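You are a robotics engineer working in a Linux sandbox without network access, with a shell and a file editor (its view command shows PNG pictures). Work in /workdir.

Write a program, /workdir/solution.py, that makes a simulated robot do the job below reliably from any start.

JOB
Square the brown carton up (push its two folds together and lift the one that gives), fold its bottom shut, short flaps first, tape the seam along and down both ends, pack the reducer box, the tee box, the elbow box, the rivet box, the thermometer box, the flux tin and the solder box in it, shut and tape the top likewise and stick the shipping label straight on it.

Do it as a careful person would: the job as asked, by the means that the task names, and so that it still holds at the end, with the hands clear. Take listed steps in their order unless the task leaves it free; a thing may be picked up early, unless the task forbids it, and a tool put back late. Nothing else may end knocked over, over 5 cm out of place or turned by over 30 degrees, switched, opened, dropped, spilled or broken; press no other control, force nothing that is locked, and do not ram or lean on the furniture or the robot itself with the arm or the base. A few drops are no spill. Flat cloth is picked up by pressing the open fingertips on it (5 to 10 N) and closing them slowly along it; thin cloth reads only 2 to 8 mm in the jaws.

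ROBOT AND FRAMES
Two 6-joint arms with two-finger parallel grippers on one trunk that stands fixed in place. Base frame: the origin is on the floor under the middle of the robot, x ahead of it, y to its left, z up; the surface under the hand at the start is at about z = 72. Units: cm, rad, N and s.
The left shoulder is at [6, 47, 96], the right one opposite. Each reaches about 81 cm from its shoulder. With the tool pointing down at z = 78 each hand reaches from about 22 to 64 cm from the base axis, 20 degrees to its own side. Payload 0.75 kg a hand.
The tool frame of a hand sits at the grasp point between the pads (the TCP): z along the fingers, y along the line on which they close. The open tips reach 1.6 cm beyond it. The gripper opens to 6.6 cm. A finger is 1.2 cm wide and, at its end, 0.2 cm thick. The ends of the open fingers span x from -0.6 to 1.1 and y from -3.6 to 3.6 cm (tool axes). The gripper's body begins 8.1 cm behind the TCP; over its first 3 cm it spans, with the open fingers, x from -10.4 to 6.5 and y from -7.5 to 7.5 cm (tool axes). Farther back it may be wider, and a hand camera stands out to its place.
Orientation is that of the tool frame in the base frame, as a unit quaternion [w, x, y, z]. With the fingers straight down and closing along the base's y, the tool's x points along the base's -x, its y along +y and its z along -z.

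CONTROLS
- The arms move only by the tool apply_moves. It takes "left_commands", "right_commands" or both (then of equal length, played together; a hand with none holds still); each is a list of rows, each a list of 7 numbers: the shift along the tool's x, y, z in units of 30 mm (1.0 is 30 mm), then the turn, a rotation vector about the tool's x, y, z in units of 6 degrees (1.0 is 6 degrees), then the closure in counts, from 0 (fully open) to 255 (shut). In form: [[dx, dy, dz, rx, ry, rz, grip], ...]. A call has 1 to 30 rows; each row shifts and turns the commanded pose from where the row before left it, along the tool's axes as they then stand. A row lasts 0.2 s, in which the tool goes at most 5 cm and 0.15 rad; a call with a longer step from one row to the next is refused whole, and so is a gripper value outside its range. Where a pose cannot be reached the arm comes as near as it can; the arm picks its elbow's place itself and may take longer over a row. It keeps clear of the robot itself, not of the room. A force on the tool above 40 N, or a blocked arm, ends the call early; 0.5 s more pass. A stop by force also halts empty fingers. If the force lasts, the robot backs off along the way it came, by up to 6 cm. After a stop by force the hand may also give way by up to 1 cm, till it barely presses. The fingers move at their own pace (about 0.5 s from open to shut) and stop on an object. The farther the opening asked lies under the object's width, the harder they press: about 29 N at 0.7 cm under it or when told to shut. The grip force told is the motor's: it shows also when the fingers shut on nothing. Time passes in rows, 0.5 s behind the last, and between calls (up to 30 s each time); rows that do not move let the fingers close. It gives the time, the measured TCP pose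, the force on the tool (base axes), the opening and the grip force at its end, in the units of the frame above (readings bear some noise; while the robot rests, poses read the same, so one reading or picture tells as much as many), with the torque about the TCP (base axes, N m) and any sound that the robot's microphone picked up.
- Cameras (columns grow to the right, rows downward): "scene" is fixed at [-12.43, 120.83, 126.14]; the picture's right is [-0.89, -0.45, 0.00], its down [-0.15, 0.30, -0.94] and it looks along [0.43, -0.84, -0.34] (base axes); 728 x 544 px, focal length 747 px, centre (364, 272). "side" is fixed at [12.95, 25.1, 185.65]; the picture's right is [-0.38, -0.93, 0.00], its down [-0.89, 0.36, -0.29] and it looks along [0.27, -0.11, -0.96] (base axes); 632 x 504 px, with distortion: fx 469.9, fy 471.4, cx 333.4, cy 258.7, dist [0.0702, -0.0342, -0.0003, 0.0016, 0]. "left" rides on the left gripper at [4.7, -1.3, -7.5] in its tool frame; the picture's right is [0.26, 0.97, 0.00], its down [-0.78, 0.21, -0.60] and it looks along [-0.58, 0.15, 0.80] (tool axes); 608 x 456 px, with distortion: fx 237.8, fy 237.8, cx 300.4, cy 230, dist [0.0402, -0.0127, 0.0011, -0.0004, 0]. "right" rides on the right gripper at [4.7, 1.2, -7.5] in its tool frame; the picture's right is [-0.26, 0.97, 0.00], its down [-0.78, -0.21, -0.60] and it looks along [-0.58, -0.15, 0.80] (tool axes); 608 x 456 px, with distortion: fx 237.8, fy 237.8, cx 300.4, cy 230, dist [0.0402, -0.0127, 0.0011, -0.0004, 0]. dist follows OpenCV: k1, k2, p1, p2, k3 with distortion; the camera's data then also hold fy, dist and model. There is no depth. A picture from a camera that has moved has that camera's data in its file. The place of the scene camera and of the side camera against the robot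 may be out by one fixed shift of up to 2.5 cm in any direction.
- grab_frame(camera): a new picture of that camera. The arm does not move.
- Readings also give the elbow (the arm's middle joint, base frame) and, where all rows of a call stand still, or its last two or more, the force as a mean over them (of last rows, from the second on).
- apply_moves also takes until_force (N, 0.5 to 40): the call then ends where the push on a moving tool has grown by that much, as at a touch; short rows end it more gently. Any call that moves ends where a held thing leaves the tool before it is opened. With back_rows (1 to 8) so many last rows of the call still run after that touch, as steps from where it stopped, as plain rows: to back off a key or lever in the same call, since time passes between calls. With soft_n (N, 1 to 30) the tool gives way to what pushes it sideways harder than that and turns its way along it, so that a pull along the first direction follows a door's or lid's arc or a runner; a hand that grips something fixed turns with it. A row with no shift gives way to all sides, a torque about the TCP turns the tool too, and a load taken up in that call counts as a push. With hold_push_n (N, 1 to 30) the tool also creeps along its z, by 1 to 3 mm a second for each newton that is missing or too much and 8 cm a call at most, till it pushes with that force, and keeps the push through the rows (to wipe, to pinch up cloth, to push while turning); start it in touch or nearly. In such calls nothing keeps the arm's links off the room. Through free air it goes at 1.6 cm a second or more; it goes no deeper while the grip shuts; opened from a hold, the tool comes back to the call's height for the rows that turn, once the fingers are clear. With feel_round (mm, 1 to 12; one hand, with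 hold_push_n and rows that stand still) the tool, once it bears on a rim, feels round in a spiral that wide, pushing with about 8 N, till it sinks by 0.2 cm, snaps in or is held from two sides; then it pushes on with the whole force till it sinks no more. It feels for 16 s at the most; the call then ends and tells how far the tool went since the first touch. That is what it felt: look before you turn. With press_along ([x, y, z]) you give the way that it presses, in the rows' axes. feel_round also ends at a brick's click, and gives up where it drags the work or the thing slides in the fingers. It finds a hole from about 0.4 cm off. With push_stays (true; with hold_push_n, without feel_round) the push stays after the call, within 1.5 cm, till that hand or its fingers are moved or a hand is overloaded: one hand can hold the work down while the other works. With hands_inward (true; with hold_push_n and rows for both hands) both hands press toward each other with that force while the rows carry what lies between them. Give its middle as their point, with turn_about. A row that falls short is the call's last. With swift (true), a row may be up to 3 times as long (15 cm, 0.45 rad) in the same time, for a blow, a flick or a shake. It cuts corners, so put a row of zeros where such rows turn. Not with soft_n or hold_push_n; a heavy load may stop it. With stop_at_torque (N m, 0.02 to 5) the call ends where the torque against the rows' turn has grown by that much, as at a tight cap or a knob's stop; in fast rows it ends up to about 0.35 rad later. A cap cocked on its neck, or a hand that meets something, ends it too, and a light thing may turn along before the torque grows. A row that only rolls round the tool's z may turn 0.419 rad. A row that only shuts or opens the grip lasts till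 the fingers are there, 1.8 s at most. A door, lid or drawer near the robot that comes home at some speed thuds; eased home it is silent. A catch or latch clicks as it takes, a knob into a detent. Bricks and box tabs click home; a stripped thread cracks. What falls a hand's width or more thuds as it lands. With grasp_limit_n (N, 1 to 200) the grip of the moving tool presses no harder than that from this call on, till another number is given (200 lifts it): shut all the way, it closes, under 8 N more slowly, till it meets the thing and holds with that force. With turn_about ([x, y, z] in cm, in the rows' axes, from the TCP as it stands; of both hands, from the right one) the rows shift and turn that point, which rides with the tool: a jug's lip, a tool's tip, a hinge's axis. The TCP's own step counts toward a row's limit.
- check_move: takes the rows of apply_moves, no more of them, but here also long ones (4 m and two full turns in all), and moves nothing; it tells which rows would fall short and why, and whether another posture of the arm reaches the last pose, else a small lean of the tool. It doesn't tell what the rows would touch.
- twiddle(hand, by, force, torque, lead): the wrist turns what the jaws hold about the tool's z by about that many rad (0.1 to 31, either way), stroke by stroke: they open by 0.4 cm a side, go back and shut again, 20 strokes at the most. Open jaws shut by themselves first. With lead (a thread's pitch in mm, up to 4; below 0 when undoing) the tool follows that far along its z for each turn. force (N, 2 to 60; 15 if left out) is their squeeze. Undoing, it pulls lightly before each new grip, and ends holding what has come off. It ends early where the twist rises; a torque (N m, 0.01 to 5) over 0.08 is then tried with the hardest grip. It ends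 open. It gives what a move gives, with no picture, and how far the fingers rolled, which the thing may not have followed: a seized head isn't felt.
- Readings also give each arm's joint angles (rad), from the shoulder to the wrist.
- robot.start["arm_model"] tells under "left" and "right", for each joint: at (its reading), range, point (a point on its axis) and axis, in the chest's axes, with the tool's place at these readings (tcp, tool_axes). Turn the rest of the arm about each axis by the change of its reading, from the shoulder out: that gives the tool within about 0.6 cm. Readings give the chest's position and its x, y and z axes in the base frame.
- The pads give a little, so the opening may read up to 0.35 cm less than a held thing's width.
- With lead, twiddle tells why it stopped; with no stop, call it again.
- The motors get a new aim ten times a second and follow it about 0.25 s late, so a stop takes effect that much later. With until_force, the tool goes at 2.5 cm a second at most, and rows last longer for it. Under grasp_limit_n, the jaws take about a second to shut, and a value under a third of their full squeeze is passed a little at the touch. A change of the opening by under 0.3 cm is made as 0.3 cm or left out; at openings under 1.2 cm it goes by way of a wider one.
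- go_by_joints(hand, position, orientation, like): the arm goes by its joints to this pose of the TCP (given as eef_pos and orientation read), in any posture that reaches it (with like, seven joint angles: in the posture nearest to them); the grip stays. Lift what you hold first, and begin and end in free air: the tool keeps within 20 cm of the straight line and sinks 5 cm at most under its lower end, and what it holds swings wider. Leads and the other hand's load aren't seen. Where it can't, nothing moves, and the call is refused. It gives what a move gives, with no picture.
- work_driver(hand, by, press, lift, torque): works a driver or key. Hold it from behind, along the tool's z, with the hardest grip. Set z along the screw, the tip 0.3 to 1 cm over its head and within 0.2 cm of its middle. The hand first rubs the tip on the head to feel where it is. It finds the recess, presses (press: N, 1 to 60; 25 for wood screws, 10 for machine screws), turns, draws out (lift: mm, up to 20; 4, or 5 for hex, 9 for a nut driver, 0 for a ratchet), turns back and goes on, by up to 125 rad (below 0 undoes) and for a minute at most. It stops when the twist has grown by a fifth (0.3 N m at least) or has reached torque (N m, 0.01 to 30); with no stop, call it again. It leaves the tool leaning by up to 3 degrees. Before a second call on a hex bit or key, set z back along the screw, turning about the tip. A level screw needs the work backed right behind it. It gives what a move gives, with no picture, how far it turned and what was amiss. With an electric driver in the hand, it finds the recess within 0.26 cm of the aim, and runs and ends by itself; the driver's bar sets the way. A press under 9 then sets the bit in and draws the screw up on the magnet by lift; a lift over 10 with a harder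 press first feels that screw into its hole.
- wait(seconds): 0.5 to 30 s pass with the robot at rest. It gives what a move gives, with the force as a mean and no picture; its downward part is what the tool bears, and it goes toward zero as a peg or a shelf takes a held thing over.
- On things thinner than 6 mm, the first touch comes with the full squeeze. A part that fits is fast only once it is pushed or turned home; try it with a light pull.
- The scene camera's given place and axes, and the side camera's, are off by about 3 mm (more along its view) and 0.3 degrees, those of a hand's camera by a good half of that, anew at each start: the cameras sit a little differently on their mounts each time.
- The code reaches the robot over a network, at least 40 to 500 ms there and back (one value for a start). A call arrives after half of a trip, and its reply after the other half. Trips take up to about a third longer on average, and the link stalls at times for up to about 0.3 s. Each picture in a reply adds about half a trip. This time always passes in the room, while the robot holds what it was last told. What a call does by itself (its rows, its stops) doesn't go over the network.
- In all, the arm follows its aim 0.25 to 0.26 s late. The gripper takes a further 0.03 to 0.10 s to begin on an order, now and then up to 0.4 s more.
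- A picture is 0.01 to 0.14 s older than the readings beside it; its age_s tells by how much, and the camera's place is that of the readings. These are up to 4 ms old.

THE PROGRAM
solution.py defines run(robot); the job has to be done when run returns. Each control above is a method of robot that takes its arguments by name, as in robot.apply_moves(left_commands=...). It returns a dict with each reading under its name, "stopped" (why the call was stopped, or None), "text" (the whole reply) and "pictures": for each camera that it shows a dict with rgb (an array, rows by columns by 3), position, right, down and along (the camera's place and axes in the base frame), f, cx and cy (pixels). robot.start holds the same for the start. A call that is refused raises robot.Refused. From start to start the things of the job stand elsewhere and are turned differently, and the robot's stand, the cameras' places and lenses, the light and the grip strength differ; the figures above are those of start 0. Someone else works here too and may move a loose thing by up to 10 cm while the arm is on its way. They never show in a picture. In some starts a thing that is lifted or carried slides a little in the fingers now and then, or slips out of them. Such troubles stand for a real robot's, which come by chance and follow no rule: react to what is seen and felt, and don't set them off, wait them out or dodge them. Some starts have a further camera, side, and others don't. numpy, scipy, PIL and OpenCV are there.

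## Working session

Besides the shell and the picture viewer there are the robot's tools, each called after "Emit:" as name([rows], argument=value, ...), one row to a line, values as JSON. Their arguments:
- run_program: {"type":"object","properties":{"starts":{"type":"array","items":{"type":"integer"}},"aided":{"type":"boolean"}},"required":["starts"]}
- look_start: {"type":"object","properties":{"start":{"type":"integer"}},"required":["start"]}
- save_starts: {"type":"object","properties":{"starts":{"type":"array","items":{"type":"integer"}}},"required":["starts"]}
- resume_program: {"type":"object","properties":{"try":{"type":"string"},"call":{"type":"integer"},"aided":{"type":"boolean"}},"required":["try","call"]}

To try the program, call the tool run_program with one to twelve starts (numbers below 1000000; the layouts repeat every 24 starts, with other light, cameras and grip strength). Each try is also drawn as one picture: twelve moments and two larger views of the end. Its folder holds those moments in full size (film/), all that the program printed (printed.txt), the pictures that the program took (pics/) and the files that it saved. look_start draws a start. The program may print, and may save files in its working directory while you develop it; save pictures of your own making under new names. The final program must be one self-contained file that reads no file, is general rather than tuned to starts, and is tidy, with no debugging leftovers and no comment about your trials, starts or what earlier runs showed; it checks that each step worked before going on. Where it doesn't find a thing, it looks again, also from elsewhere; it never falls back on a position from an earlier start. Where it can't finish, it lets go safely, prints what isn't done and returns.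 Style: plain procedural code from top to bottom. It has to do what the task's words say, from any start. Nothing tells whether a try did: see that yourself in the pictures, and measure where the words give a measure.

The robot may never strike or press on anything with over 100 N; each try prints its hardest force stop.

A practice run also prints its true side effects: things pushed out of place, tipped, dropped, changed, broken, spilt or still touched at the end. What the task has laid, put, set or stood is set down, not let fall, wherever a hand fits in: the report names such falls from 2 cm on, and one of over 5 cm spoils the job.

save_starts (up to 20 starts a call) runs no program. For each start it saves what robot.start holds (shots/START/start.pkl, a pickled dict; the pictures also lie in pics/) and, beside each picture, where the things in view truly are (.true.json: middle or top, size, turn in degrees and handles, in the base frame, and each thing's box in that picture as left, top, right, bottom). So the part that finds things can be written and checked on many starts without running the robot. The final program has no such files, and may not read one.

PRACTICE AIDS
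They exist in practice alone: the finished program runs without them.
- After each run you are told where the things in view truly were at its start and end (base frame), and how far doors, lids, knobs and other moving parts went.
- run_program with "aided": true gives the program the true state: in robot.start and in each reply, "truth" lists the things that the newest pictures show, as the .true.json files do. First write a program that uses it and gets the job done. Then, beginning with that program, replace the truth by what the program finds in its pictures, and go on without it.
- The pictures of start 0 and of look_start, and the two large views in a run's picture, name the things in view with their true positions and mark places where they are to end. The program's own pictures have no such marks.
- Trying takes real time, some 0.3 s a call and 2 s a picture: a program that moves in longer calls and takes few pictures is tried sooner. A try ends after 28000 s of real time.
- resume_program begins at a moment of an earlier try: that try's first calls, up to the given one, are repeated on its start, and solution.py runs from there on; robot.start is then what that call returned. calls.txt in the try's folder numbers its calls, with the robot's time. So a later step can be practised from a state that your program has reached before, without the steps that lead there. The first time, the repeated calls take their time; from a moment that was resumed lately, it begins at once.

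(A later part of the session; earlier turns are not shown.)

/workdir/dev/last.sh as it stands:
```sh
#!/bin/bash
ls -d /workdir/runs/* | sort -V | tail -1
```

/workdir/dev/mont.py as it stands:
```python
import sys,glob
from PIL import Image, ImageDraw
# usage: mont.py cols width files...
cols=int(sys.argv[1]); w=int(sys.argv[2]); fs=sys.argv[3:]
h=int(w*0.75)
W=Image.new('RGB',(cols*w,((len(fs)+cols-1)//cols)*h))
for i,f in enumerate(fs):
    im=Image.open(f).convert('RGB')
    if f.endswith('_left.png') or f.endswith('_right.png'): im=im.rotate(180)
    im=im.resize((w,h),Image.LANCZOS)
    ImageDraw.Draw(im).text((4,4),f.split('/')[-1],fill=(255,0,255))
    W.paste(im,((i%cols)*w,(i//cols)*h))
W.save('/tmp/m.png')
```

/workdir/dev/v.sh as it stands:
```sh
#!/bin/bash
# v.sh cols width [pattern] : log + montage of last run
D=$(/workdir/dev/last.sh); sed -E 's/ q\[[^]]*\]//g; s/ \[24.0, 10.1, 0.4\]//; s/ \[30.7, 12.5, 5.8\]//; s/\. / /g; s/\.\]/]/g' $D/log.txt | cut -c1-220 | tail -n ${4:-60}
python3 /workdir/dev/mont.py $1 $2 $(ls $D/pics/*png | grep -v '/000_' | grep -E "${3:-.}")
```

```bash
cd /workdir; dev/v.sh 6 300
```

```text
[1 3] above l p[45.2 9.9 84.6] d[0.1 0.1 0.1] a1 F[-5 5 0] o0.0 r p[45 -21.5 84.7] d[-0.2 0 0.1] a0 F[7 5 -2] o0.0
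[2 4] low l p[45.3 9.9 76.2] d[0.1 0 0.2] a1 F[1 -1 1] o0.0 r p[45.4 -21.4 76.4] d[0.2 0.1 0.3] a1 F[1 0 1] o0.0
[3 8] drag l p[40.3 11.9 78.1] d[0.1 0.5 -0.5] a1 F[-1 -0 -4] o0.0 r p[39.8 -19.9 78.4] d[-0.3 0.1 -0.2] a1 F[-1 0 -4] o0.0
   truth  brown carton:[41.2, 4.3, 72.2] y-90.0 t0 left wall=2 back wall=178 left b=0 back b=0 left t=0 front b=0
[ 0.17  0   -0.98] [ 0.37  0.32 -0.87]
[5 11] above l p[39.6 17.9 79.2] d[0.1 0.4 -0.3] a0 F[4 -5 -3] o0.0 r p[38.9 -26 79.2] d[-0.2 0.2 -0.2] a0 F[5 3 -3] o0.0
[6 13] low l p[39.7 17.8 75.8] d[0.3 0.3 0.3] a1 F[1 -2 2] o0.0 r p[39.3 -25.7 75.7] d[0.2 0.4 0.3] a1 F[-3 -0 3] o0.0
[7 14] settle l p[39.6 17.5 75.7] d[0.2 0 0.1] a1 F[-4 5 2] o0.0 r p[39.1 -25.9 75.4] d[-0 0.2 0 ] a1 F[1 -0 2] o0.0
[8 15] settle l p[39.5 17.5 75.6] d[0.1 0 0 ] a0 F[2 -1 3] o0.0 r p[38.7 -26.2 75.2] d[-0.4 -0 -0.2] a1 F[-2 1 0] o0.0
[9 17] down l p[39.6 17.4 74 ] d[0.2 -0.1 0.3] a0 F[-5 4 6] o0.0 r p[39.4 -26 74 ] d[0.3 0.1 0.4] a1 F[-2 -2 4] o0.0
   truth  brown carton:[41.2, 4.3, 72.2] y-90.0 t0 left wall=2 red tape gun:[45.2, -35.0, 76.1] y10.0 t0 left b=0 back wall=178 left t=0 front b=0
[11 19] in l p[39.8 16.9 73.9] d[0.4 0.8 0.2] a1 F[-9 12 11] o0.0 r p[39.5 -25 73.9] d[0.4 -0.3 0.3] a1 F[-4 -5 5] o0.0
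   truth  brown carton:[41.3, 4.8, 72.2] y-91.0 t0 left wall=2 left b=0 red tape gun:[45.2, -35.0, 76.1] y10.0 t0 back wall=178 left t=0 front b=0
[13 21] in l p[39.8 17 73.9] d[0.4 1 0.2] a1 F[-11 14 14] o0.0 r p[39.6 -25 73.9] d[0.5 -0.8 0.3] a2 F[-5 -8 7] o0.0
   truth  brown carton:[41.3, 4.8, 72.2] y-90.0 t0 left wall=2 left b=0 red tape gun:[45.2, -35.0, 76.1] y10.0 t0 back wall=178 left t=0 front b=0
[15 23] in l p[39.9 16.9 73.9] d[0.5 1.1 0.2] a1 F[-10 15 14] o0.0 r p[39.8 -25 73.8] d[0.7 -1.3 0.2] a2 F[-7 -12 11] o0.0
   truth  brown carton:[41.4, 4.8, 72.2] y-90.0 t0 left wall=2 left b=0 red tape gun:[45.2, -35.0, 76.1] y10.0 t0 back wall=178 left t=0 front b=0
[17 25] th6 l p[39.9 17 73.9] d[0.5 1.2 0.2] a1 F[-11 17 16] o0.0 r p[39.4 -25 73.9] d[0.3 -1.3 -0.5] a2 F[4 -3 -7] o0.0
   truth  brown carton:[41.3, 4.8, 72.2] y-91.0 t0 left wall=2 left b=0 red tape gun:[45.2, -35.0, 76.1] y10.0 t0 back wall=178 left t=0 front b=0
[19 27] th10 l p[39.9 17 73.8] d[0.4 1.4 0.2] a2 F[-12 16 16] o0.0 r p[39.2 -25 74.8] d[0.1 -1.3 -0.6] a2 F[4 -3 -5] o0.0
   truth  brown carton:[41.2, 4.8, 72.5] y-91.0 t1 left wall=2 left b=0 red tape gun:[45.2, -35.0, 76.1] y10.0 t0 back wall=178 left t=0 front b=0
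[21 29] th20 l p[39.9 16.9 73.9] d[0.5 1.6 0.2] a2 F[-12 19 18] o0.0 r p[39.2 -24.9 77.5] d[0.1 -1 -0.4] a2 F[4 -2 -5] o0.0
   truth  brown carton:[41.2, 4.7, 73.3] y-91.0 t5 left wall=2 left b=0 red tape gun:[45.2, -35.0, 76.1] y10.0 t0 back wall=178 left t=0 front b=0
[23 31] th35 l p[39.9 16.9 73.9] d[0 0 0] a0 F[-2 2 1] o0.0 r p[39.3 -25 78.6] d[0 0 0] a0 F[-2 -1 2] o0.0 STOP row 4 (left hand): the force on the tool passed its limit at 40 N (th
   truth  brown carton:[41.5, 4.6, 72.2] y-91.0 t0 left wall=2 left b=0 red tape gun:[45.2, -35.0, 76.1] y10.0 t0 back wall=178 left t=0 front b=0
[25 34] th50 l p[39.3 11.2 74.4] d[-0.2 -0.1 -0.2] a0 F[4 -2 -3] o0.0 r p[39.1 -24.3 83.8] d[-0 -0.4 -0.6] a1 F[5 4 -4] o0.0
   truth  brown carton:[40.8, -1.1, 72.2] y-84.0 t0 left wall=2 left b=0 back wall=178 left t=0 back b=0 red tape gun:[45.2, -35.0, 76.1] y10.0 t0
[27 37] th65 l p[39.2 8 76.1] d[-0.3 -0.1 -0.3] a0 F[3 -3 -3] o0.0 r p[39.1 -23.7 85.8] d[-0 -0.3 -0.6] a1 F[5 2 -3] o0.0
   truth  brown carton:[40.6, -1.4, 72.2] y-83.0 t0 left wall=2 left b=0 left t=0 front b=0 front t=0 back wall=178
[29 40] th80 l p[39.2 8 78 ] d[-0.2 -0.1 -0.2] a0 F[3 -5 -4] o0.0 r p[39.4 -20.3 87.2] d[0.3 -0.1 -0.1] a0 F[-4 -2 1] o0.0
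   truth  brown carton:[40.6, -1.4, 72.2] y-83.0 t0 left wall=2 left b=0 left t=0 front b=0 back wall=178 front t=0
[31 42] th90 l p[39.4 8.9 78.3] d[-0.1 -0.2 0.2] a0 F[1 -2 3] o0.0 r p[39.5 -17.8 87.2] d[0.4 -0.3 -0.1] a1 F[-3 -2 2] o0.0
   truth  brown carton:[40.6, -1.4, 72.2] y-83.0 t0 left wall=2 left b=0 left t=0 back wall=178 front b=0 back b=0
[33 45] th100 l p[39.5 9.3 78.8] d[0.1 -0.9 0.9] a1 F[1 -3 11] o0.0 r p[39.5 -14.8 86.9] d[0.4 -0.3 -0.2] a1 F[-3 -3 2] o0.0
   truth  brown carton:[40.6, -1.4, 72.2] y-83.0 t0 left wall=2 left b=0 left t=0 back wall=178 back b=0 front b=0
[35 47] th110 l p[39.3 9.4 79.1] d[-0.1 -1.6 1.4] a3 F[5 -9 13] o0.0 r p[39.4 -11.9 86.1] d[0.3 -0.3 -0.3] a1 F[-2 -4 2] o0.0
   truth  brown carton:[40.6, -1.4, 72.2] y-83.0 t0 left wall=2 left b=0 left t=0 back wall=178 front b=0 back b=0
[37 52] off r p[39.1 -25.8 85.9] d[0 -0.2 -0.4] a1 F[4 2 -4] o0.0
   truth  brown carton:[40.6, -1.4, 72.2] y-83.0 t0 left wall=2 left b=0 left t=0 back b=0 back wall=178 red tape gun:[45.2, -35.0, 76.1] y10.0 t0
[39 56] off l p[39.2 12.9 89.5] d[-0.3 -0.1 -0.2] a0 F[2 -0 -4] o0.0
   truth  brown carton:[40.6, -1.4, 72.2] y-83.0 t0 back b=0 back wall=178 red tape gun:[45.2, -35.0, 76.1] y10.0 t0 left wall=2 back t=0 left t=0
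```

View /tmp/m.png

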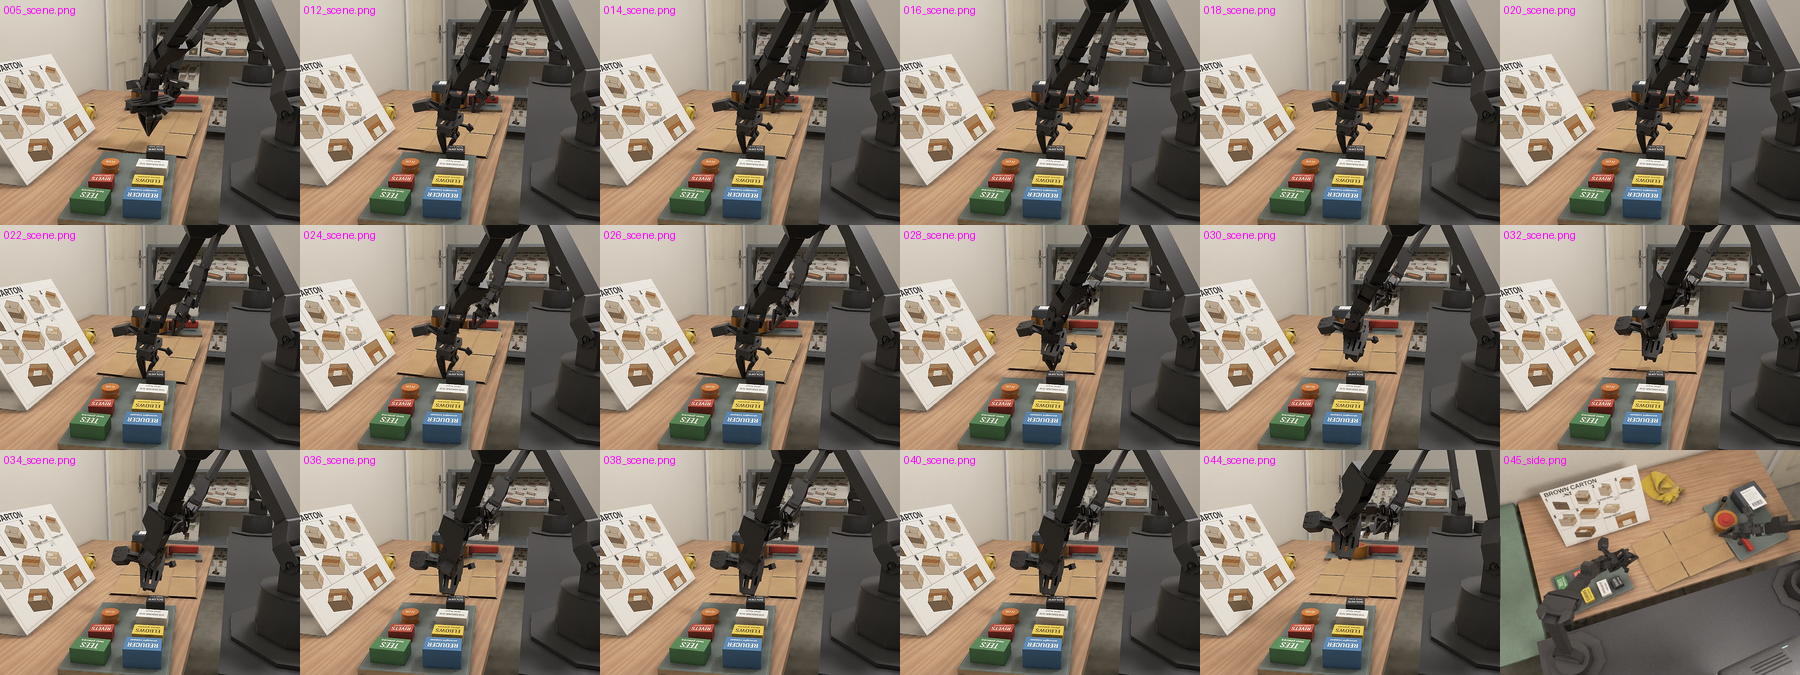

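```bash
cd /workdir; echo ------; cat dev/lib1.py; echo ------; cat dev/e1.py
```

```text
------
import numpy as np, cv2, time, pickle
from scipy.spatial.transform import Rotation as Rot
np.set_printoptions(precision=2, suppress=True, linewidth=160)
def A(*a): return np.array(a,float)
def q2R(q): return Rot.from_quat([q[1],q[2],q[3],q[0]]).as_matrix()
def R2q(R):
    q=Rot.from_matrix(R).as_quat(); return [float(q[3]),float(q[0]),float(q[1]),float(q[2])]
def rot(ax,deg): return Rot.from_euler(ax,deg,degrees=True).as_matrix()
def rv(v): return Rot.from_rotvec(v).as_matrix()
def logR(R): return Rot.from_matrix(R).as_rotvec()
def unit(v): v=np.array(v,float); return v/np.linalg.norm(v)
def frame(z,y):
    z=unit(z); y=np.array(y,float); y=unit(y-z*(y@z)); return np.column_stack([np.cross(y,z),y,z])
DOWN=np.diag([-1.,1,-1])
SH={'left':A(6,47,96),'right':A(6,-47,96)}
L1=np.hypot(30,5.955); A1=np.arctan2(5.955,30); L2=30.0; L3=19.97
LO=A(-3.054,-1.815,0.035,-3.054,-1.8326,-3.054); HI=A(3.054,1.2217,3.1067,3.054,2.199,3.054)
def Rz(a): c,s=np.cos(a),np.sin(a); return np.array([[c,-s,0],[s,c,0],[0,0,1]])
def Ry(a): c,s=np.cos(a),np.sin(a); return np.array([[c,0,s],[0,1,0],[-s,0,c]])
def fk(h,q,full=False):
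    s=1 if h=='right' else -1
    B=Rz(s*q[0]); e=SH[h]+B@Ry(q[1]+A1)@A(0,0,L1)
    F=B@Ry(q[1]+q[2]); w=e+F@A(0,0,L2)
    R=F@Rz(s*q[3])@Ry(q[4])@Rz(s*q[5])
    return (w+R@A(0,0,L3),R,e,w) if full else (w+R@A(0,0,L3),R)
def ik(h,p,R,near=None):
    s=1 if h=='right' else -1
    w=p-L3*R[:,2]-SH[h]; d=np.linalg.norm(w)
    if d>L1+L2-1e-6: return None
    az=np.arctan2(w[1],w[0]); ph=np.arctan2(np.hypot(w[0],w[1]),w[2])
    a=ph-np.arccos((L1*L1+d*d-L2*L2)/(2*L1*d)); b=ph+np.arccos((L2*L2+d*d-L1*L1)/(2*L2*d))
    M=(Rz(az)@Ry(b)).T@R
    out=[]
    for sg in (1,-1):
        q5=sg*np.arccos(np.clip(M[2,2],-1,1)); q4=np.arctan2(sg*M[1,2],sg*M[0,2]); q6=np.arctan2(sg*M[2,1],-sg*M[2,0])
        out.append(A(s*az,a-A1,b-a+A1,s*q4,q5,s*q6))
    if near is None: return out[0]
    return min(out,key=lambda q:np.abs(q-near).sum())
def q6(r,h): return np.delete(np.array(r[h+'_joint angles']),2)
class S: pass
OFFS={8:([-1.2,-.76,.7,4.08,-1.45,2.02],[-.99,-.53,.65,4.11,-1.88,-.7]),11:([-.6,.75,-1.27,1.24,2.47,2.47],[.33,.35,.75,.27,-2.7,-.17])}
def init(robot,start=None):
    S.robot=robot; S.r=robot.start; S.cmd={}; S.q={}; S.grip={}; S.log=[]; S.n=0; S.T={}; S.pics={}; S.fresh=[]; S.sent={}; S.sgn={h:np.zeros(6) for h in SH}; S.bias={h:np.zeros(6) for h in SH}
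    S.off={h:np.radians(OFFS[start][i]) if start is not None else np.zeros(6) for i,h in enumerate(SH)}
    for h in SH:
        sync(h); S.grip[h]=0 if S.r[h+'_opening']>6.4 else (255 if S.r[h+'_grasp_force']>5 or S.r[h+'_opening']<0.1 else gcount(S.r[h+'_opening']))
    upd(robot.start)
def gcount(w): return float(np.clip(255*(1-w/6.6),0,255))
def upd(g):
    for t in g.get('truth') or []: S.T[t['name'].replace('brown carton ','')]=t
def meas(h): return fk(h,q6(S.r,h)+S.off[h])
def sync(h): S.cmd[h]=meas(h); S.q[h]=q6(S.r,h)+S.off[h]; S.sent[h]=fk(h,q6(S.r,h))
def lead(h,q,sgn):
    T=4.4*np.hypot(*(fk(h,q,True)[3]-SH[h])[:2])/42
    return np.radians(A(.12,.15+.09*T,.47,.2,.25,.12)*sgn-A(0,.1*T,0,0,0,0))
def force(h): return np.array(S.r[h+'_wrist_force'])
def note(*a):
    with open('log.txt','a') as f: print(*a,file=f)
def show(tag,*hs):
    s=f"[{S.n} {S.r['clock']:.0f}] {tag}"
    for h in hs:
        p,R=meas(h); s+=f" {h[0]} p{p.round(1)} d{(p-S.cmd[h][0]).round(1)} a{np.degrees(np.linalg.norm(logR(R@S.cmd[h][1].T))):.0f} F{force(h).round(0)} o{S.r[h+'_opening']:.1f} q{q6(S.r,h).round(1)}"
    if S.r['stopped']: s+=' STOP '+S.r['stopped'][11:80]
    if 'short' in S.r['text']: s+=' SHORT '+[l for l in S.r['text'].split('\n') if 'short' in l][0][55:170]
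    for l in S.r['text'].split('\n'):
        if 'sound' in l or 'heard' in l: s+=' '+l
    note(' '.join(s.split()).replace('[ ','['))
def solve(h,p,R,near):
    for k in range(40):
        q=ik(h,p,R,near)
        if q is not None: break
        p=p+0.3*unit(SH[h]-(p-L3*R[:,2]))
    if k: note('   beyond reach',h,p.round(1),k*0.3)
    for j in (3,5): q[j]+=2*np.pi*np.round((near[j]-q[j])/(2*np.pi))
    if (q-S.off[h]<LO).any() or (q-S.off[h]>HI).any(): note('   limit',h,q)
    return q
def play(tr,tag='',free=False,**kw):
    """tr: hand -> list of (q,grip), one per row; q true joint angles"""
    n=max(len(v) for v in tr.values())
    for i0 in range(0,n,30):
        args={}; sent={}
        for h,v in tr.items():
            v=(v+[v[-1]]*n)[:n][i0:i0+30]; sent[h]=[S.sent[h]]; rows=[]
            for q,g in v:
                S.sgn[h]=np.clip(S.sgn[h]+(q-S.q[h])/0.002,-1,1); S.q[h]=q; S.grip[h]=g
                p0,R0=sent[h][-1]; p,R=fk(h,np.clip(q-S.off[h]-S.bias[h]+lead(h,q,S.sgn[h]),LO+0.004,HI-0.004))
                d=R0.T@(p-p0); w=logR(R0.T@R); d*=min(1,4.95/(np.linalg.norm(d)+1e-9)); w*=min(1,0.149/(np.linalg.norm(w)+1e-9))
                rows.append([*map(float,d/3),*map(float,np.degrees(w)/6),float(g)]); sent[h].append((p0+R0@d,R0@rv(w)))
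            args[h+'_commands']=rows; S.sent[h]=sent[h][-1]; S.cmd[h]=fk(h,S.q[h])
        S.r=S.robot.apply_moves(**args,**kw); S.n+=1
        why=S.r['stopped'] or ''
        for h in tr:
            if why or h+' hand out of reach' in S.r['text']: sync(h)
            if "row's line" in why:
                k=min(int(why.split('row ')[1].split()[0]),len(sent[h])-1); (a,_),(b,R)=sent[h][k-1],sent[h][k]
                if np.linalg.norm(b-a)>1e-3: u=unit(b-a); S.sent[h]=(a+u*((S.sent[h][0]-a)@u),R)
        show(tag,*tr)
        if why: return False
    if free:
        for h in tr: S.bias[h]+=0.6*np.clip(q6(S.r,h)+S.off[h]-S.q[h],-0.02,0.02)*A(1,1,1,0.3,1,0.3)
    return True
def go(tag='',step=4.0,ang=0.125,n=None,hold=0,kw={},joint=False,free=False,**way):
    """way: hand -> list of (p,R[,grip]) waypoints (same count for both hands)"""
    tr={h:[] for h in way}; cur={h:(*S.cmd[h],S.grip[h]) for h in way}; qc={h:S.q[h] for h in way}
    way={h:(v if isinstance(v,list) else [v]) for h,v in way.items()}
    for k in range(max(len(v) for v in way.values())):
        nx={}
        for h,v in way.items():
            w=v[min(k,len(v)-1)]
            nx[h]=(cur[h][0] if w[0] is None else np.array(w[0],float),cur[h][1] if len(w)<2 or w[1] is None else w[1],w[2] if len(w)>2 else cur[h][2])
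        if joint:
            qt={h:ik(h,*nx[h][:2],qc[h]*A(1,1,1,0.5,1,0.5)) for h in way}; m=1
            for h in way:
                F=[fk(h,qc[h]+(qt[h]-qc[h])*s) for s in np.linspace(0,1,21)]
                m=max(m,*[int(np.ceil(20*max(np.linalg.norm(b[0]-a[0])/step,np.linalg.norm(logR(a[1].T@b[1]))/ang))) for a,b in zip(F,F[1:])])
            for h in way:
                tr[h]+=[(qc[h]+(qt[h]-qc[h])*i/m,nx[h][2]) for i in range(1,m+1)]; qc[h]=qt[h]
        else:
            m=n or max(1,*[int(np.ceil(max(np.linalg.norm(nx[h][0]-cur[h][0])/step,np.linalg.norm(logR(cur[h][1].T@nx[h][1]))/ang))) for h in way])
            for h in way:
                d=logR(cur[h][1].T@nx[h][1])
                for i in range(1,m+1):
                    qc[h]=solve(h,cur[h][0]+(nx[h][0]-cur[h][0])*i/m,cur[h][1]@rv(d*i/m),qc[h]); tr[h].append((qc[h],nx[h][2]))
        cur=nx
    for h in tr: tr[h]+=[tr[h][-1]]*hold
    return play(tr,tag,free,**kw)
def settle(*hs,tol=0.2):
    for it in range(2):
        bad=[h for h in hs if np.linalg.norm(meas(h)[0]-S.cmd[h][0])>tol]
        if not bad: break
        for h in bad:
            e=S.q[h]-q6(S.r,h)-S.off[h]; S.sgn[h]=np.where(np.abs(e)>0.002,np.sign(e),S.sgn[h])
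        play({h:[(S.q[h],S.grip[h])]*2 for h in bad},'settle',True)
def snap(*cams):
    for c in cams:
        g=S.robot.grab_frame(camera=c); S.n+=1; upd(g); S.pics[c]=g['pictures'][c]; S.fresh=[t['name'].replace('brown carton ','') for t in g.get('truth') or []]
    return S.pics[cams[-1]]
def state():
    s=''
    for k in S.fresh:
        t=S.T[k]
        if 'now' in t: s+=f" {k.replace(' flap','').replace('bottom','b').replace('top','t')}={t['now']:.0f}"
        if k in('brown carton','red tape gun'): s+=f" {k}:{t['centre']} y{t['yaw']} t{t.get('tilt')} {t['size']}"
    note('   truth',s)
def hand(az,tilt,roll=0):
    """tool leaning by tilt from straight down toward azimuth az; roll 0: camera mount on the leading side"""
    return rot('z',az)@rot('y',-tilt)@DOWN@rot('z',roll)
def tip(p,R): return np.array(p,float)-1.6*R[:,2]
Z=A(0,0,1)
def keep(*cams):
    snap(*cams)
    S.log.append(dict(n=S.n,r={k:v for k,v in S.r.items() if k not in('pictures','truth')},cmd=dict(S.cmd),pics={c:S.pics[c] for c in cams},T={k:S.T[k] for k in S.fresh}))
def dump(): pickle.dump(S.log,open('keep.pkl','wb'))
------
def cart():
    c=S.T['brown carton']; C=A(*c['centre']); C[2]=72; ex=rot('z',c['yaw'])@A(1,0,0)
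    return C,ex,np.cross(Z,ex),c['yaw']
def at(p,R,*g): return (tip(p,R),R,*g)
def run(robot):
    init(robot,8)
    C,ex,ey,yaw=cart()
    RL=hand(-40,10); RR=hand(40,10)
    pl=C-7*ex; pr=C+24*ex
    go('above',joint=True,free=True,left=at(pl+11*Z,RL,255),right=at(pr+11*Z,RR,255))
    go('low',free=True,left=at(pl+2.5*Z,RL),right=at(pr+2.5*Z,RR))
    d=A(-5,1.5,0)
    go('drag',step=1,left=[at(pl+0.3*Z,RL),at(pl+d+0.3*Z,RL),at(pl+d+5*Z,RL)],right=[at(pr+0.6*Z,RR),at(pr+d+0.6*Z,RR),at(pr+d+5*Z,RR)])
    snap('scene'); state()
    C,ex,ey,yaw=cart()
    Lf=C-12*ex-1.5*ey; Rf=Lf+41*ex
    def HL(t): return rv(-np.radians(t)*ey)@rv(np.radians(10)*ex)@frame(-Z,-ex)
    def HR(t): return rv(np.radians(t)*ey)@rv(np.radians(22)*ex)@frame(-Z,-ex)
    RL=HL(0); RR=HR(20)
    note(RL[:,2],RR[:,2])
    go('above',joint=True,free=True,left=at(Lf-1.2*ex+6*Z,RL),right=at(Rf+0.9*ex+6*Z,RR))
    go('low',free=True,left=at(Lf-1.2*ex+2*Z,RL),right=at(Rf+0.9*ex+2*Z,RR)); settle('left','right')
    go('down',step=0.6,left=at(Lf-1.2*ex+0.1*Z,RL),right=at(Rf+0.9*ex+0.2*Z,RR))
    snap('scene'); state()
    for k in (0.5,1,1.5):
        go('in',step=0.5,left=at(Lf+0.3*k*ex+0.1*Z,RL),right=at(Rf-k*ex+0.2*Z,RR))
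        snap('scene'); state()
    for th in (6,10,20,35,50,65,80,90,100,110):
        t=np.radians(th); w=24+17*np.cos(t); sh=min(8.5,(41-w)*0.8)
        l=Lf+sh*ex; wd=np.cos(t)*ex+np.sin(t)*Z
        RL=HL(np.interp(th,[30,100],[0,55])); RR=HR(np.interp(th,[6,30,90],[20,35,55]))
        r=l+24*ex+17*wd-np.interp(th,[10,35,90],[1.5,0.8,0])*ex-np.interp(th,[0,20,90],[0.7,1.2,2.5])*Z
        l=l+np.interp(th,[40,80],[0,5])*wd+np.interp(th,[10,40],[0.45,-0.2])*ex
        go(f'th{th}',step=0.7,left=at(l+0.1*Z,RL),right=at(r,RR))
        snap('scene'); state()
    go('off',step=1,right=(S.cmd['right'][0]+14*ex,))
    snap('scene'); state()
    go('off',step=1,left=(S.cmd['left'][0]-2*ex+12*Z,))
    S.r=robot.wait(seconds=5)
    snap('scene','side'); state()
```

```bash
cd /workdir; cat dev/v.sh dev/last.sh dev/mont.py; ls runs; cat dev/vis0.py; ls start0/pics
```

```text
#!/bin/bash
# v.sh cols width [pattern] : log + montage of last run
D=$(/workdir/dev/last.sh); sed -E 's/ q\[[^]]*\]//g; s/ \[24.0, 10.1, 0.4\]//; s/ \[30.7, 12.5, 5.8\]//; s/\. / /g; s/\.\]/]/g' $D/log.txt | cut -c1-220 | tail -n ${4:-60}
python3 /workdir/dev/mont.py $1 $2 $(ls $D/pics/*png | grep -v '/000_' | grep -E "${3:-.}")
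#!/bin/bash
ls -d /workdir/runs/* | sort -V | tail -1
import sys,glob
from PIL import Image, ImageDraw
# usage: mont.py cols width files...
cols=int(sys.argv[1]); w=int(sys.argv[2]); fs=sys.argv[3:]
h=int(w*0.75)
W=Image.new('RGB',(cols*w,((len(fs)+cols-1)//cols)*h))
for i,f in enumerate(fs):
    im=Image.open(f).convert('RGB')
    if f.endswith('_left.png') or f.endswith('_right.png'): im=im.rotate(180)
    im=im.resize((w,h),Image.LANCZOS)
    ImageDraw.Draw(im).text((4,4),f.split('/')[-1],fill=(255,0,255))
    W.paste(im,((i%cols)*w,(i//cols)*h))
W.save('/tmp/m.png')
003_start0
004_start0
006_start0
007_start7
008_start11
008_start8
009_start8
010_start1
010_start8
011_start8
def camRt(c): return np.column_stack([c['right'],c['down'],c['along']]).astype(float),np.array(c['position'],float)
def project(c,P,Rt=None):
    R,t=Rt or camRt(c)
    X=(np.asarray(P,float)-t)@R; z=np.maximum(X[...,2],1e-3); x=X[...,0]/z; y=X[...,1]/z
    k=c.get('dist',[0]*5); r2=np.minimum(x*x+y*y,3.5); g=1+k[0]*r2+k[1]*r2**2+k[4]*r2**3
    xd=x*g+2*k[2]*x*y+k[3]*(r2+2*x*x); yd=y*g+k[2]*(r2+2*y*y)+2*k[3]*x*y
    return np.stack([c['f']*xd+c['cx'],c.get('fy',c['f'])*yd+c['cy']],-1)
def rays(c,uv,Rt=None):
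    R,t=Rt or camRt(c)
    K=np.array([[c['f'],0,c['cx']],[0,c.get('fy',c['f']),c['cy']],[0,0,1.]])
    n=cv2.undistortPoints(np.asarray(uv,float).reshape(-1,1,2),K,np.array(c.get('dist',[0]*5),float)).reshape(-1,2)
    return np.column_stack([n,np.ones(len(n))])@R.T
def onplane(c,uv,z,Rt=None):
    R,t=Rt or camRt(c); d=rays(c,uv,Rt); return t+d*((z-t[2])/d[:,2:3])
def ortho(c,z,x0,x1,y0,y1,res,Rt=None,img=None):
    X,Y=np.meshgrid(np.arange(x1,x0,-res),np.arange(y1,y0,-res),indexing='ij')
    uv=project(c,np.stack([X,Y,np.full_like(X,z)],-1),Rt).astype(np.float32)
    return cv2.remap(c['rgb'] if img is None else img,uv[...,0],uv[...,1],cv2.INTER_LINEAR)
def drawpoly(im,c,P,col=(255,0,255),Rt=None,close=True,s=1):
    P=np.array(P,float); Q=np.vstack([P,P[:1]]) if close else P
    pts=np.vstack([np.linspace(a,b,25) for a,b in zip(Q[:-1],Q[1:])])
    R,t=Rt or camRt(c); ok=((pts-t)@R)[:,2]>1
    uv=(project(c,pts,Rt)+0.5)*s-0.5
    for i in range(len(uv)-1):
        if ok[i] and ok[i+1] and np.abs(uv[i:i+2]).max()<3000: cv2.line(im,tuple(np.int32(uv[i]*16)),tuple(np.int32(uv[i+1]*16)),col,1,cv2.LINE_AA,4)
def rect(c,size,yaw,z):
    return np.array([A(c[0],c[1],z)+rot('z',yaw)@A(a*size[0]/2,b*size[1]/2,0) for a,b in((1,1),(-1,1),(-1,-1),(1,-1))])
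def mont(ims,cols,w=None,path='/tmp/m.png'):
    w=w or ims[0].shape[1]; h=int(w*ims[0].shape[0]/ims[0].shape[1])
    W=np.zeros((h*((len(ims)+cols-1)//cols),w*cols,3),np.uint8)
    for i,im in enumerate(ims):
        if im.ndim==2: im=np.dstack([im]*3)
        W[(i//cols)*h:(i//cols+1)*h,(i%cols)*w:(i%cols+1)*w]=cv2.resize(im,(w,h),interpolation=cv2.INTER_AREA if w<im.shape[1] else cv2.INTER_CUBIC)
    cv2.imwrite(path,W[...,::-1])
000_left.json
000_left.png
000_right.json
000_right.png
000_scene.json
000_scene.png
000_side.json
000_side.png
```

View /workdir/start0/pics/000_side.png

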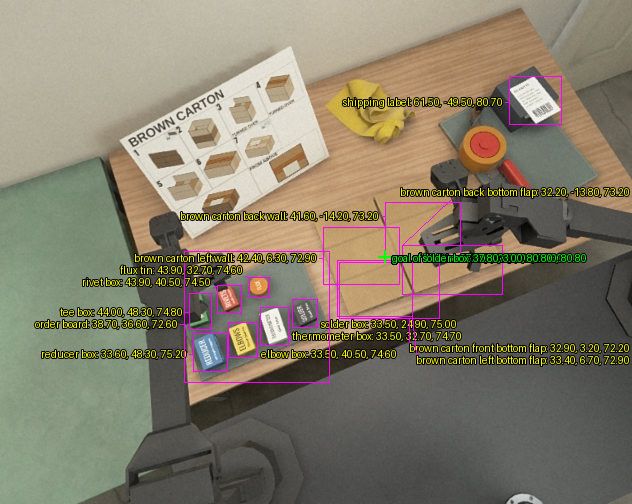

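```bash
cd /workdir; dev/v.sh 4 400 . 60; ls runs/011_start8 runs/011_start8/film; cat runs/011_start8/calls.txt | head -40
```

```text
[1 3] above l p[45.2 9.9 84.6] d[0.1 0.1 0.1] a1 F[-5 5 0] o0.0 r p[45 -21.5 84.7] d[-0.2 0 0.1] a0 F[7 5 -2] o0.0
[2 4] low l p[45.3 9.9 76.2] d[0.1 0 0.2] a1 F[1 -1 1] o0.0 r p[45.4 -21.4 76.4] d[0.2 0.1 0.3] a1 F[1 0 1] o0.0
[3 8] drag l p[40.3 11.9 78.1] d[0.1 0.5 -0.5] a1 F[-1 -0 -4] o0.0 r p[39.8 -19.9 78.4] d[-0.3 0.1 -0.2] a1 F[-1 0 -4] o0.0
   truth  brown carton:[41.2, 4.3, 72.2] y-90.0 t0 left wall=2 back wall=178 left b=0 back b=0 left t=0 front b=0
[ 0.17  0   -0.98] [ 0.37  0.32 -0.87]
[5 11] above l p[39.6 17.9 79.2] d[0.1 0.4 -0.3] a0 F[4 -5 -3] o0.0 r p[38.9 -26 79.2] d[-0.2 0.2 -0.2] a0 F[5 3 -3] o0.0
[6 13] low l p[39.7 17.8 75.8] d[0.3 0.3 0.3] a1 F[1 -2 2] o0.0 r p[39.3 -25.7 75.7] d[0.2 0.4 0.3] a1 F[-3 -0 3] o0.0
[7 14] settle l p[39.6 17.5 75.7] d[0.2 0 0.1] a1 F[-4 5 2] o0.0 r p[39.1 -25.9 75.4] d[-0 0.2 0 ] a1 F[1 -0 2] o0.0
[8 15] settle l p[39.5 17.5 75.6] d[0.1 0 0 ] a0 F[2 -1 3] o0.0 r p[38.7 -26.2 75.2] d[-0.4 -0 -0.2] a1 F[-2 1 0] o0.0
[9 17] down l p[39.6 17.4 74 ] d[0.2 -0.1 0.3] a0 F[-5 4 6] o0.0 r p[39.4 -26 74 ] d[0.3 0.1 0.4] a1 F[-2 -2 4] o0.0
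   truth  brown carton:[41.2, 4.3, 72.2] y-90.0 t0 left wall=2 red tape gun:[45.2, -35.0, 76.1] y10.0 t0 left b=0 back wall=178 left t=0 front b=0
[11 19] in l p[39.8 16.9 73.9] d[0.4 0.8 0.2] a1 F[-9 12 11] o0.0 r p[39.5 -25 73.9] d[0.4 -0.3 0.3] a1 F[-4 -5 5] o0.0
   truth  brown carton:[41.3, 4.8, 72.2] y-91.0 t0 left wall=2 left b=0 red tape gun:[45.2, -35.0, 76.1] y10.0 t0 back wall=178 left t=0 front b=0
[13 21] in l p[39.8 17 73.9] d[0.4 1 0.2] a1 F[-11 14 14] o0.0 r p[39.6 -25 73.9] d[0.5 -0.8 0.3] a2 F[-5 -8 7] o0.0
   truth  brown carton:[41.3, 4.8, 72.2] y-90.0 t0 left wall=2 left b=0 red tape gun:[45.2, -35.0, 76.1] y10.0 t0 back wall=178 left t=0 front b=0
[15 23] in l p[39.9 16.9 73.9] d[0.5 1.1 0.2] a1 F[-10 15 14] o0.0 r p[39.8 -25 73.8] d[0.7 -1.3 0.2] a2 F[-7 -12 11] o0.0
   truth  brown carton:[41.4, 4.8, 72.2] y-90.0 t0 left wall=2 left b=0 red tape gun:[45.2, -35.0, 76.1] y10.0 t0 back wall=178 left t=0 front b=0
[17 25] th6 l p[39.9 17 73.9] d[0.5 1.2 0.2] a1 F[-11 17 16] o0.0 r p[39.4 -25 73.9] d[0.3 -1.3 -0.5] a2 F[4 -3 -7] o0.0
   truth  brown carton:[41.3, 4.8, 72.2] y-91.0 t0 left wall=2 left b=0 red tape gun:[45.2, -35.0, 76.1] y10.0 t0 back wall=178 left t=0 front b=0
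[19 27] th10 l p[39.9 17 73.8] d[0.4 1.4 0.2] a2 F[-12 16 16] o0.0 r p[39.2 -25 74.8] d[0.1 -1.3 -0.6] a2 F[4 -3 -5] o0.0
   truth  brown carton:[41.2, 4.8, 72.5] y-91.0 t1 left wall=2 left b=0 red tape gun:[45.2, -35.0, 76.1] y10.0 t0 back wall=178 left t=0 front b=0
[21 29] th20 l p[39.9 16.9 73.9] d[0.5 1.6 0.2] a2 F[-12 19 18] o0.0 r p[39.2 -24.9 77.5] d[0.1 -1 -0.4] a2 F[4 -2 -5] o0.0
   truth  brown carton:[41.2, 4.7, 73.3] y-91.0 t5 left wall=2 left b=0 red tape gun:[45.2, -35.0, 76.1] y10.0 t0 back wall=178 left t=0 front b=0
[23 31] th35 l p[39.9 16.9 73.9] d[0 0 0] a0 F[-2 2 1] o0.0 r p[39.3 -25 78.6] d[0 0 0] a0 F[-2 -1 2] o0.0 STOP row 4 (left hand): the force on the tool passed its limit at 40 N (th
   truth  brown carton:[41.5, 4.6, 72.2] y-91.0 t0 left wall=2 left b=0 red tape gun:[45.2, -35.0, 76.1] y10.0 t0 back wall=178 left t=0 front b=0
[25 34] th50 l p[39.3 11.2 74.4] d[-0.2 -0.1 -0.2] a0 F[4 -2 -3] o0.0 r p[39.1 -24.3 83.8] d[-0 -0.4 -0.6] a1 F[5 4 -4] o0.0
   truth  brown carton:[40.8, -1.1, 72.2] y-84.0 t0 left wall=2 left b=0 back wall=178 left t=0 back b=0 red tape gun:[45.2, -35.0, 76.1] y10.0 t0
[27 37] th65 l p[39.2 8 76.1] d[-0.3 -0.1 -0.3] a0 F[3 -3 -3] o0.0 r p[39.1 -23.7 85.8] d[-0 -0.3 -0.6] a1 F[5 2 -3] o0.0
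   truth  brown carton:[40.6, -1.4, 72.2] y-83.0 t0 left wall=2 left b=0 left t=0 front b=0 front t=0 back wall=178
[29 40] th80 l p[39.2 8 78 ] d[-0.2 -0.1 -0.2] a0 F[3 -5 -4] o0.0 r p[39.4 -20.3 87.2] d[0.3 -0.1 -0.1] a0 F[-4 -2 1] o0.0
   truth  brown carton:[40.6, -1.4, 72.2] y-83.0 t0 left wall=2 left b=0 left t=0 front b=0 back wall=178 front t=0
[31 42] th90 l p[39.4 8.9 78.3] d[-0.1 -0.2 0.2] a0 F[1 -2 3] o0.0 r p[39.5 -17.8 87.2] d[0.4 -0.3 -0.1] a1 F[-3 -2 2] o0.0
   truth  brown carton:[40.6, -1.4, 72.2] y-83.0 t0 left wall=2 left b=0 left t=0 back wall=178 front b=0 back b=0
[33 45] th100 l p[39.5 9.3 78.8] d[0.1 -0.9 0.9] a1 F[1 -3 11] o0.0 r p[39.5 -14.8 86.9] d[0.4 -0.3 -0.2] a1 F[-3 -3 2] o0.0
   truth  brown carton:[40.6, -1.4, 72.2] y-83.0 t0 left wall=2 left b=0 left t=0 back wall=178 back b=0 front b=0
[35 47] th110 l p[39.3 9.4 79.1] d[-0.1 -1.6 1.4] a3 F[5 -9 13] o0.0 r p[39.4 -11.9 86.1] d[0.3 -0.3 -0.3] a1 F[-2 -4 2] o0.0
   truth  brown carton:[40.6, -1.4, 72.2] y-83.0 t0 left wall=2 left b=0 left t=0 back wall=178 front b=0 back b=0
[37 52] off r p[39.1 -25.8 85.9] d[0 -0.2 -0.4] a1 F[4 2 -4] o0.0
   truth  brown carton:[40.6, -1.4, 72.2] y-83.0 t0 left wall=2 left b=0 left t=0 back b=0 back wall=178 red tape gun:[45.2, -35.0, 76.1] y10.0 t0
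[39 56] off l p[39.2 12.9 89.5] d[-0.3 -0.1 -0.2] a0 F[2 -0 -4] o0.0
   truth  brown carton:[40.6, -1.4, 72.2] y-83.0 t0 back b=0 back wall=178 red tape gun:[45.2, -35.0, 76.1] y10.0 t0 left wall=2 back t=0 left t=0
runs/011_start8:
calls.txt
film
film.png
log.txt
pics
printed.txt
solution.py

runs/011_start8/film:
00_0s.png
01_8s.png
02_17s.png
03_21s.png
04_25s.png
05_29s.png
06_31s.png
07_38s.png
08_43s.png
09_48s.png
10_62s.png
11_63s.png
1 2.9 s apply_moves
2 4.4 s apply_moves
3 8.1 s apply_moves
4 8.5 s grab_frame
5 11.3 s apply_moves
6 12.8 s apply_moves
7 14.1 s apply_moves
8 15.4 s apply_moves
9 17.1 s apply_moves
10 17.5 s grab_frame
11 19.2 s apply_moves
12 19.6 s grab_frame
13 21.1 s apply_moves
14 21.5 s grab_frame
15 22.8 s apply_moves
16 23.2 s grab_frame
17 24.7 s apply_moves
18 25.1 s grab_frame
19 26.6 s apply_moves
20 26.9 s grab_frame
21 28.8 s apply_moves
22 29.2 s grab_frame
23 31.0 s apply_moves
24 31.4 s grab_frame
25 34.2 s apply_moves
26 34.6 s grab_frame
27 37.2 s apply_moves
28 37.7 s grab_frame
29 39.9 s apply_moves
30 40.3 s grab_frame
31 42.3 s apply_moves
32 42.7 s grab_frame
33 44.8 s apply_moves
34 45.2 s grab_frame
35 47.3 s apply_moves
36 47.8 s grab_frame
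37 51.7 s apply_moves
38 52.1 s grab_frame
39 55.8 s apply_moves
40 61.7 s wait
```

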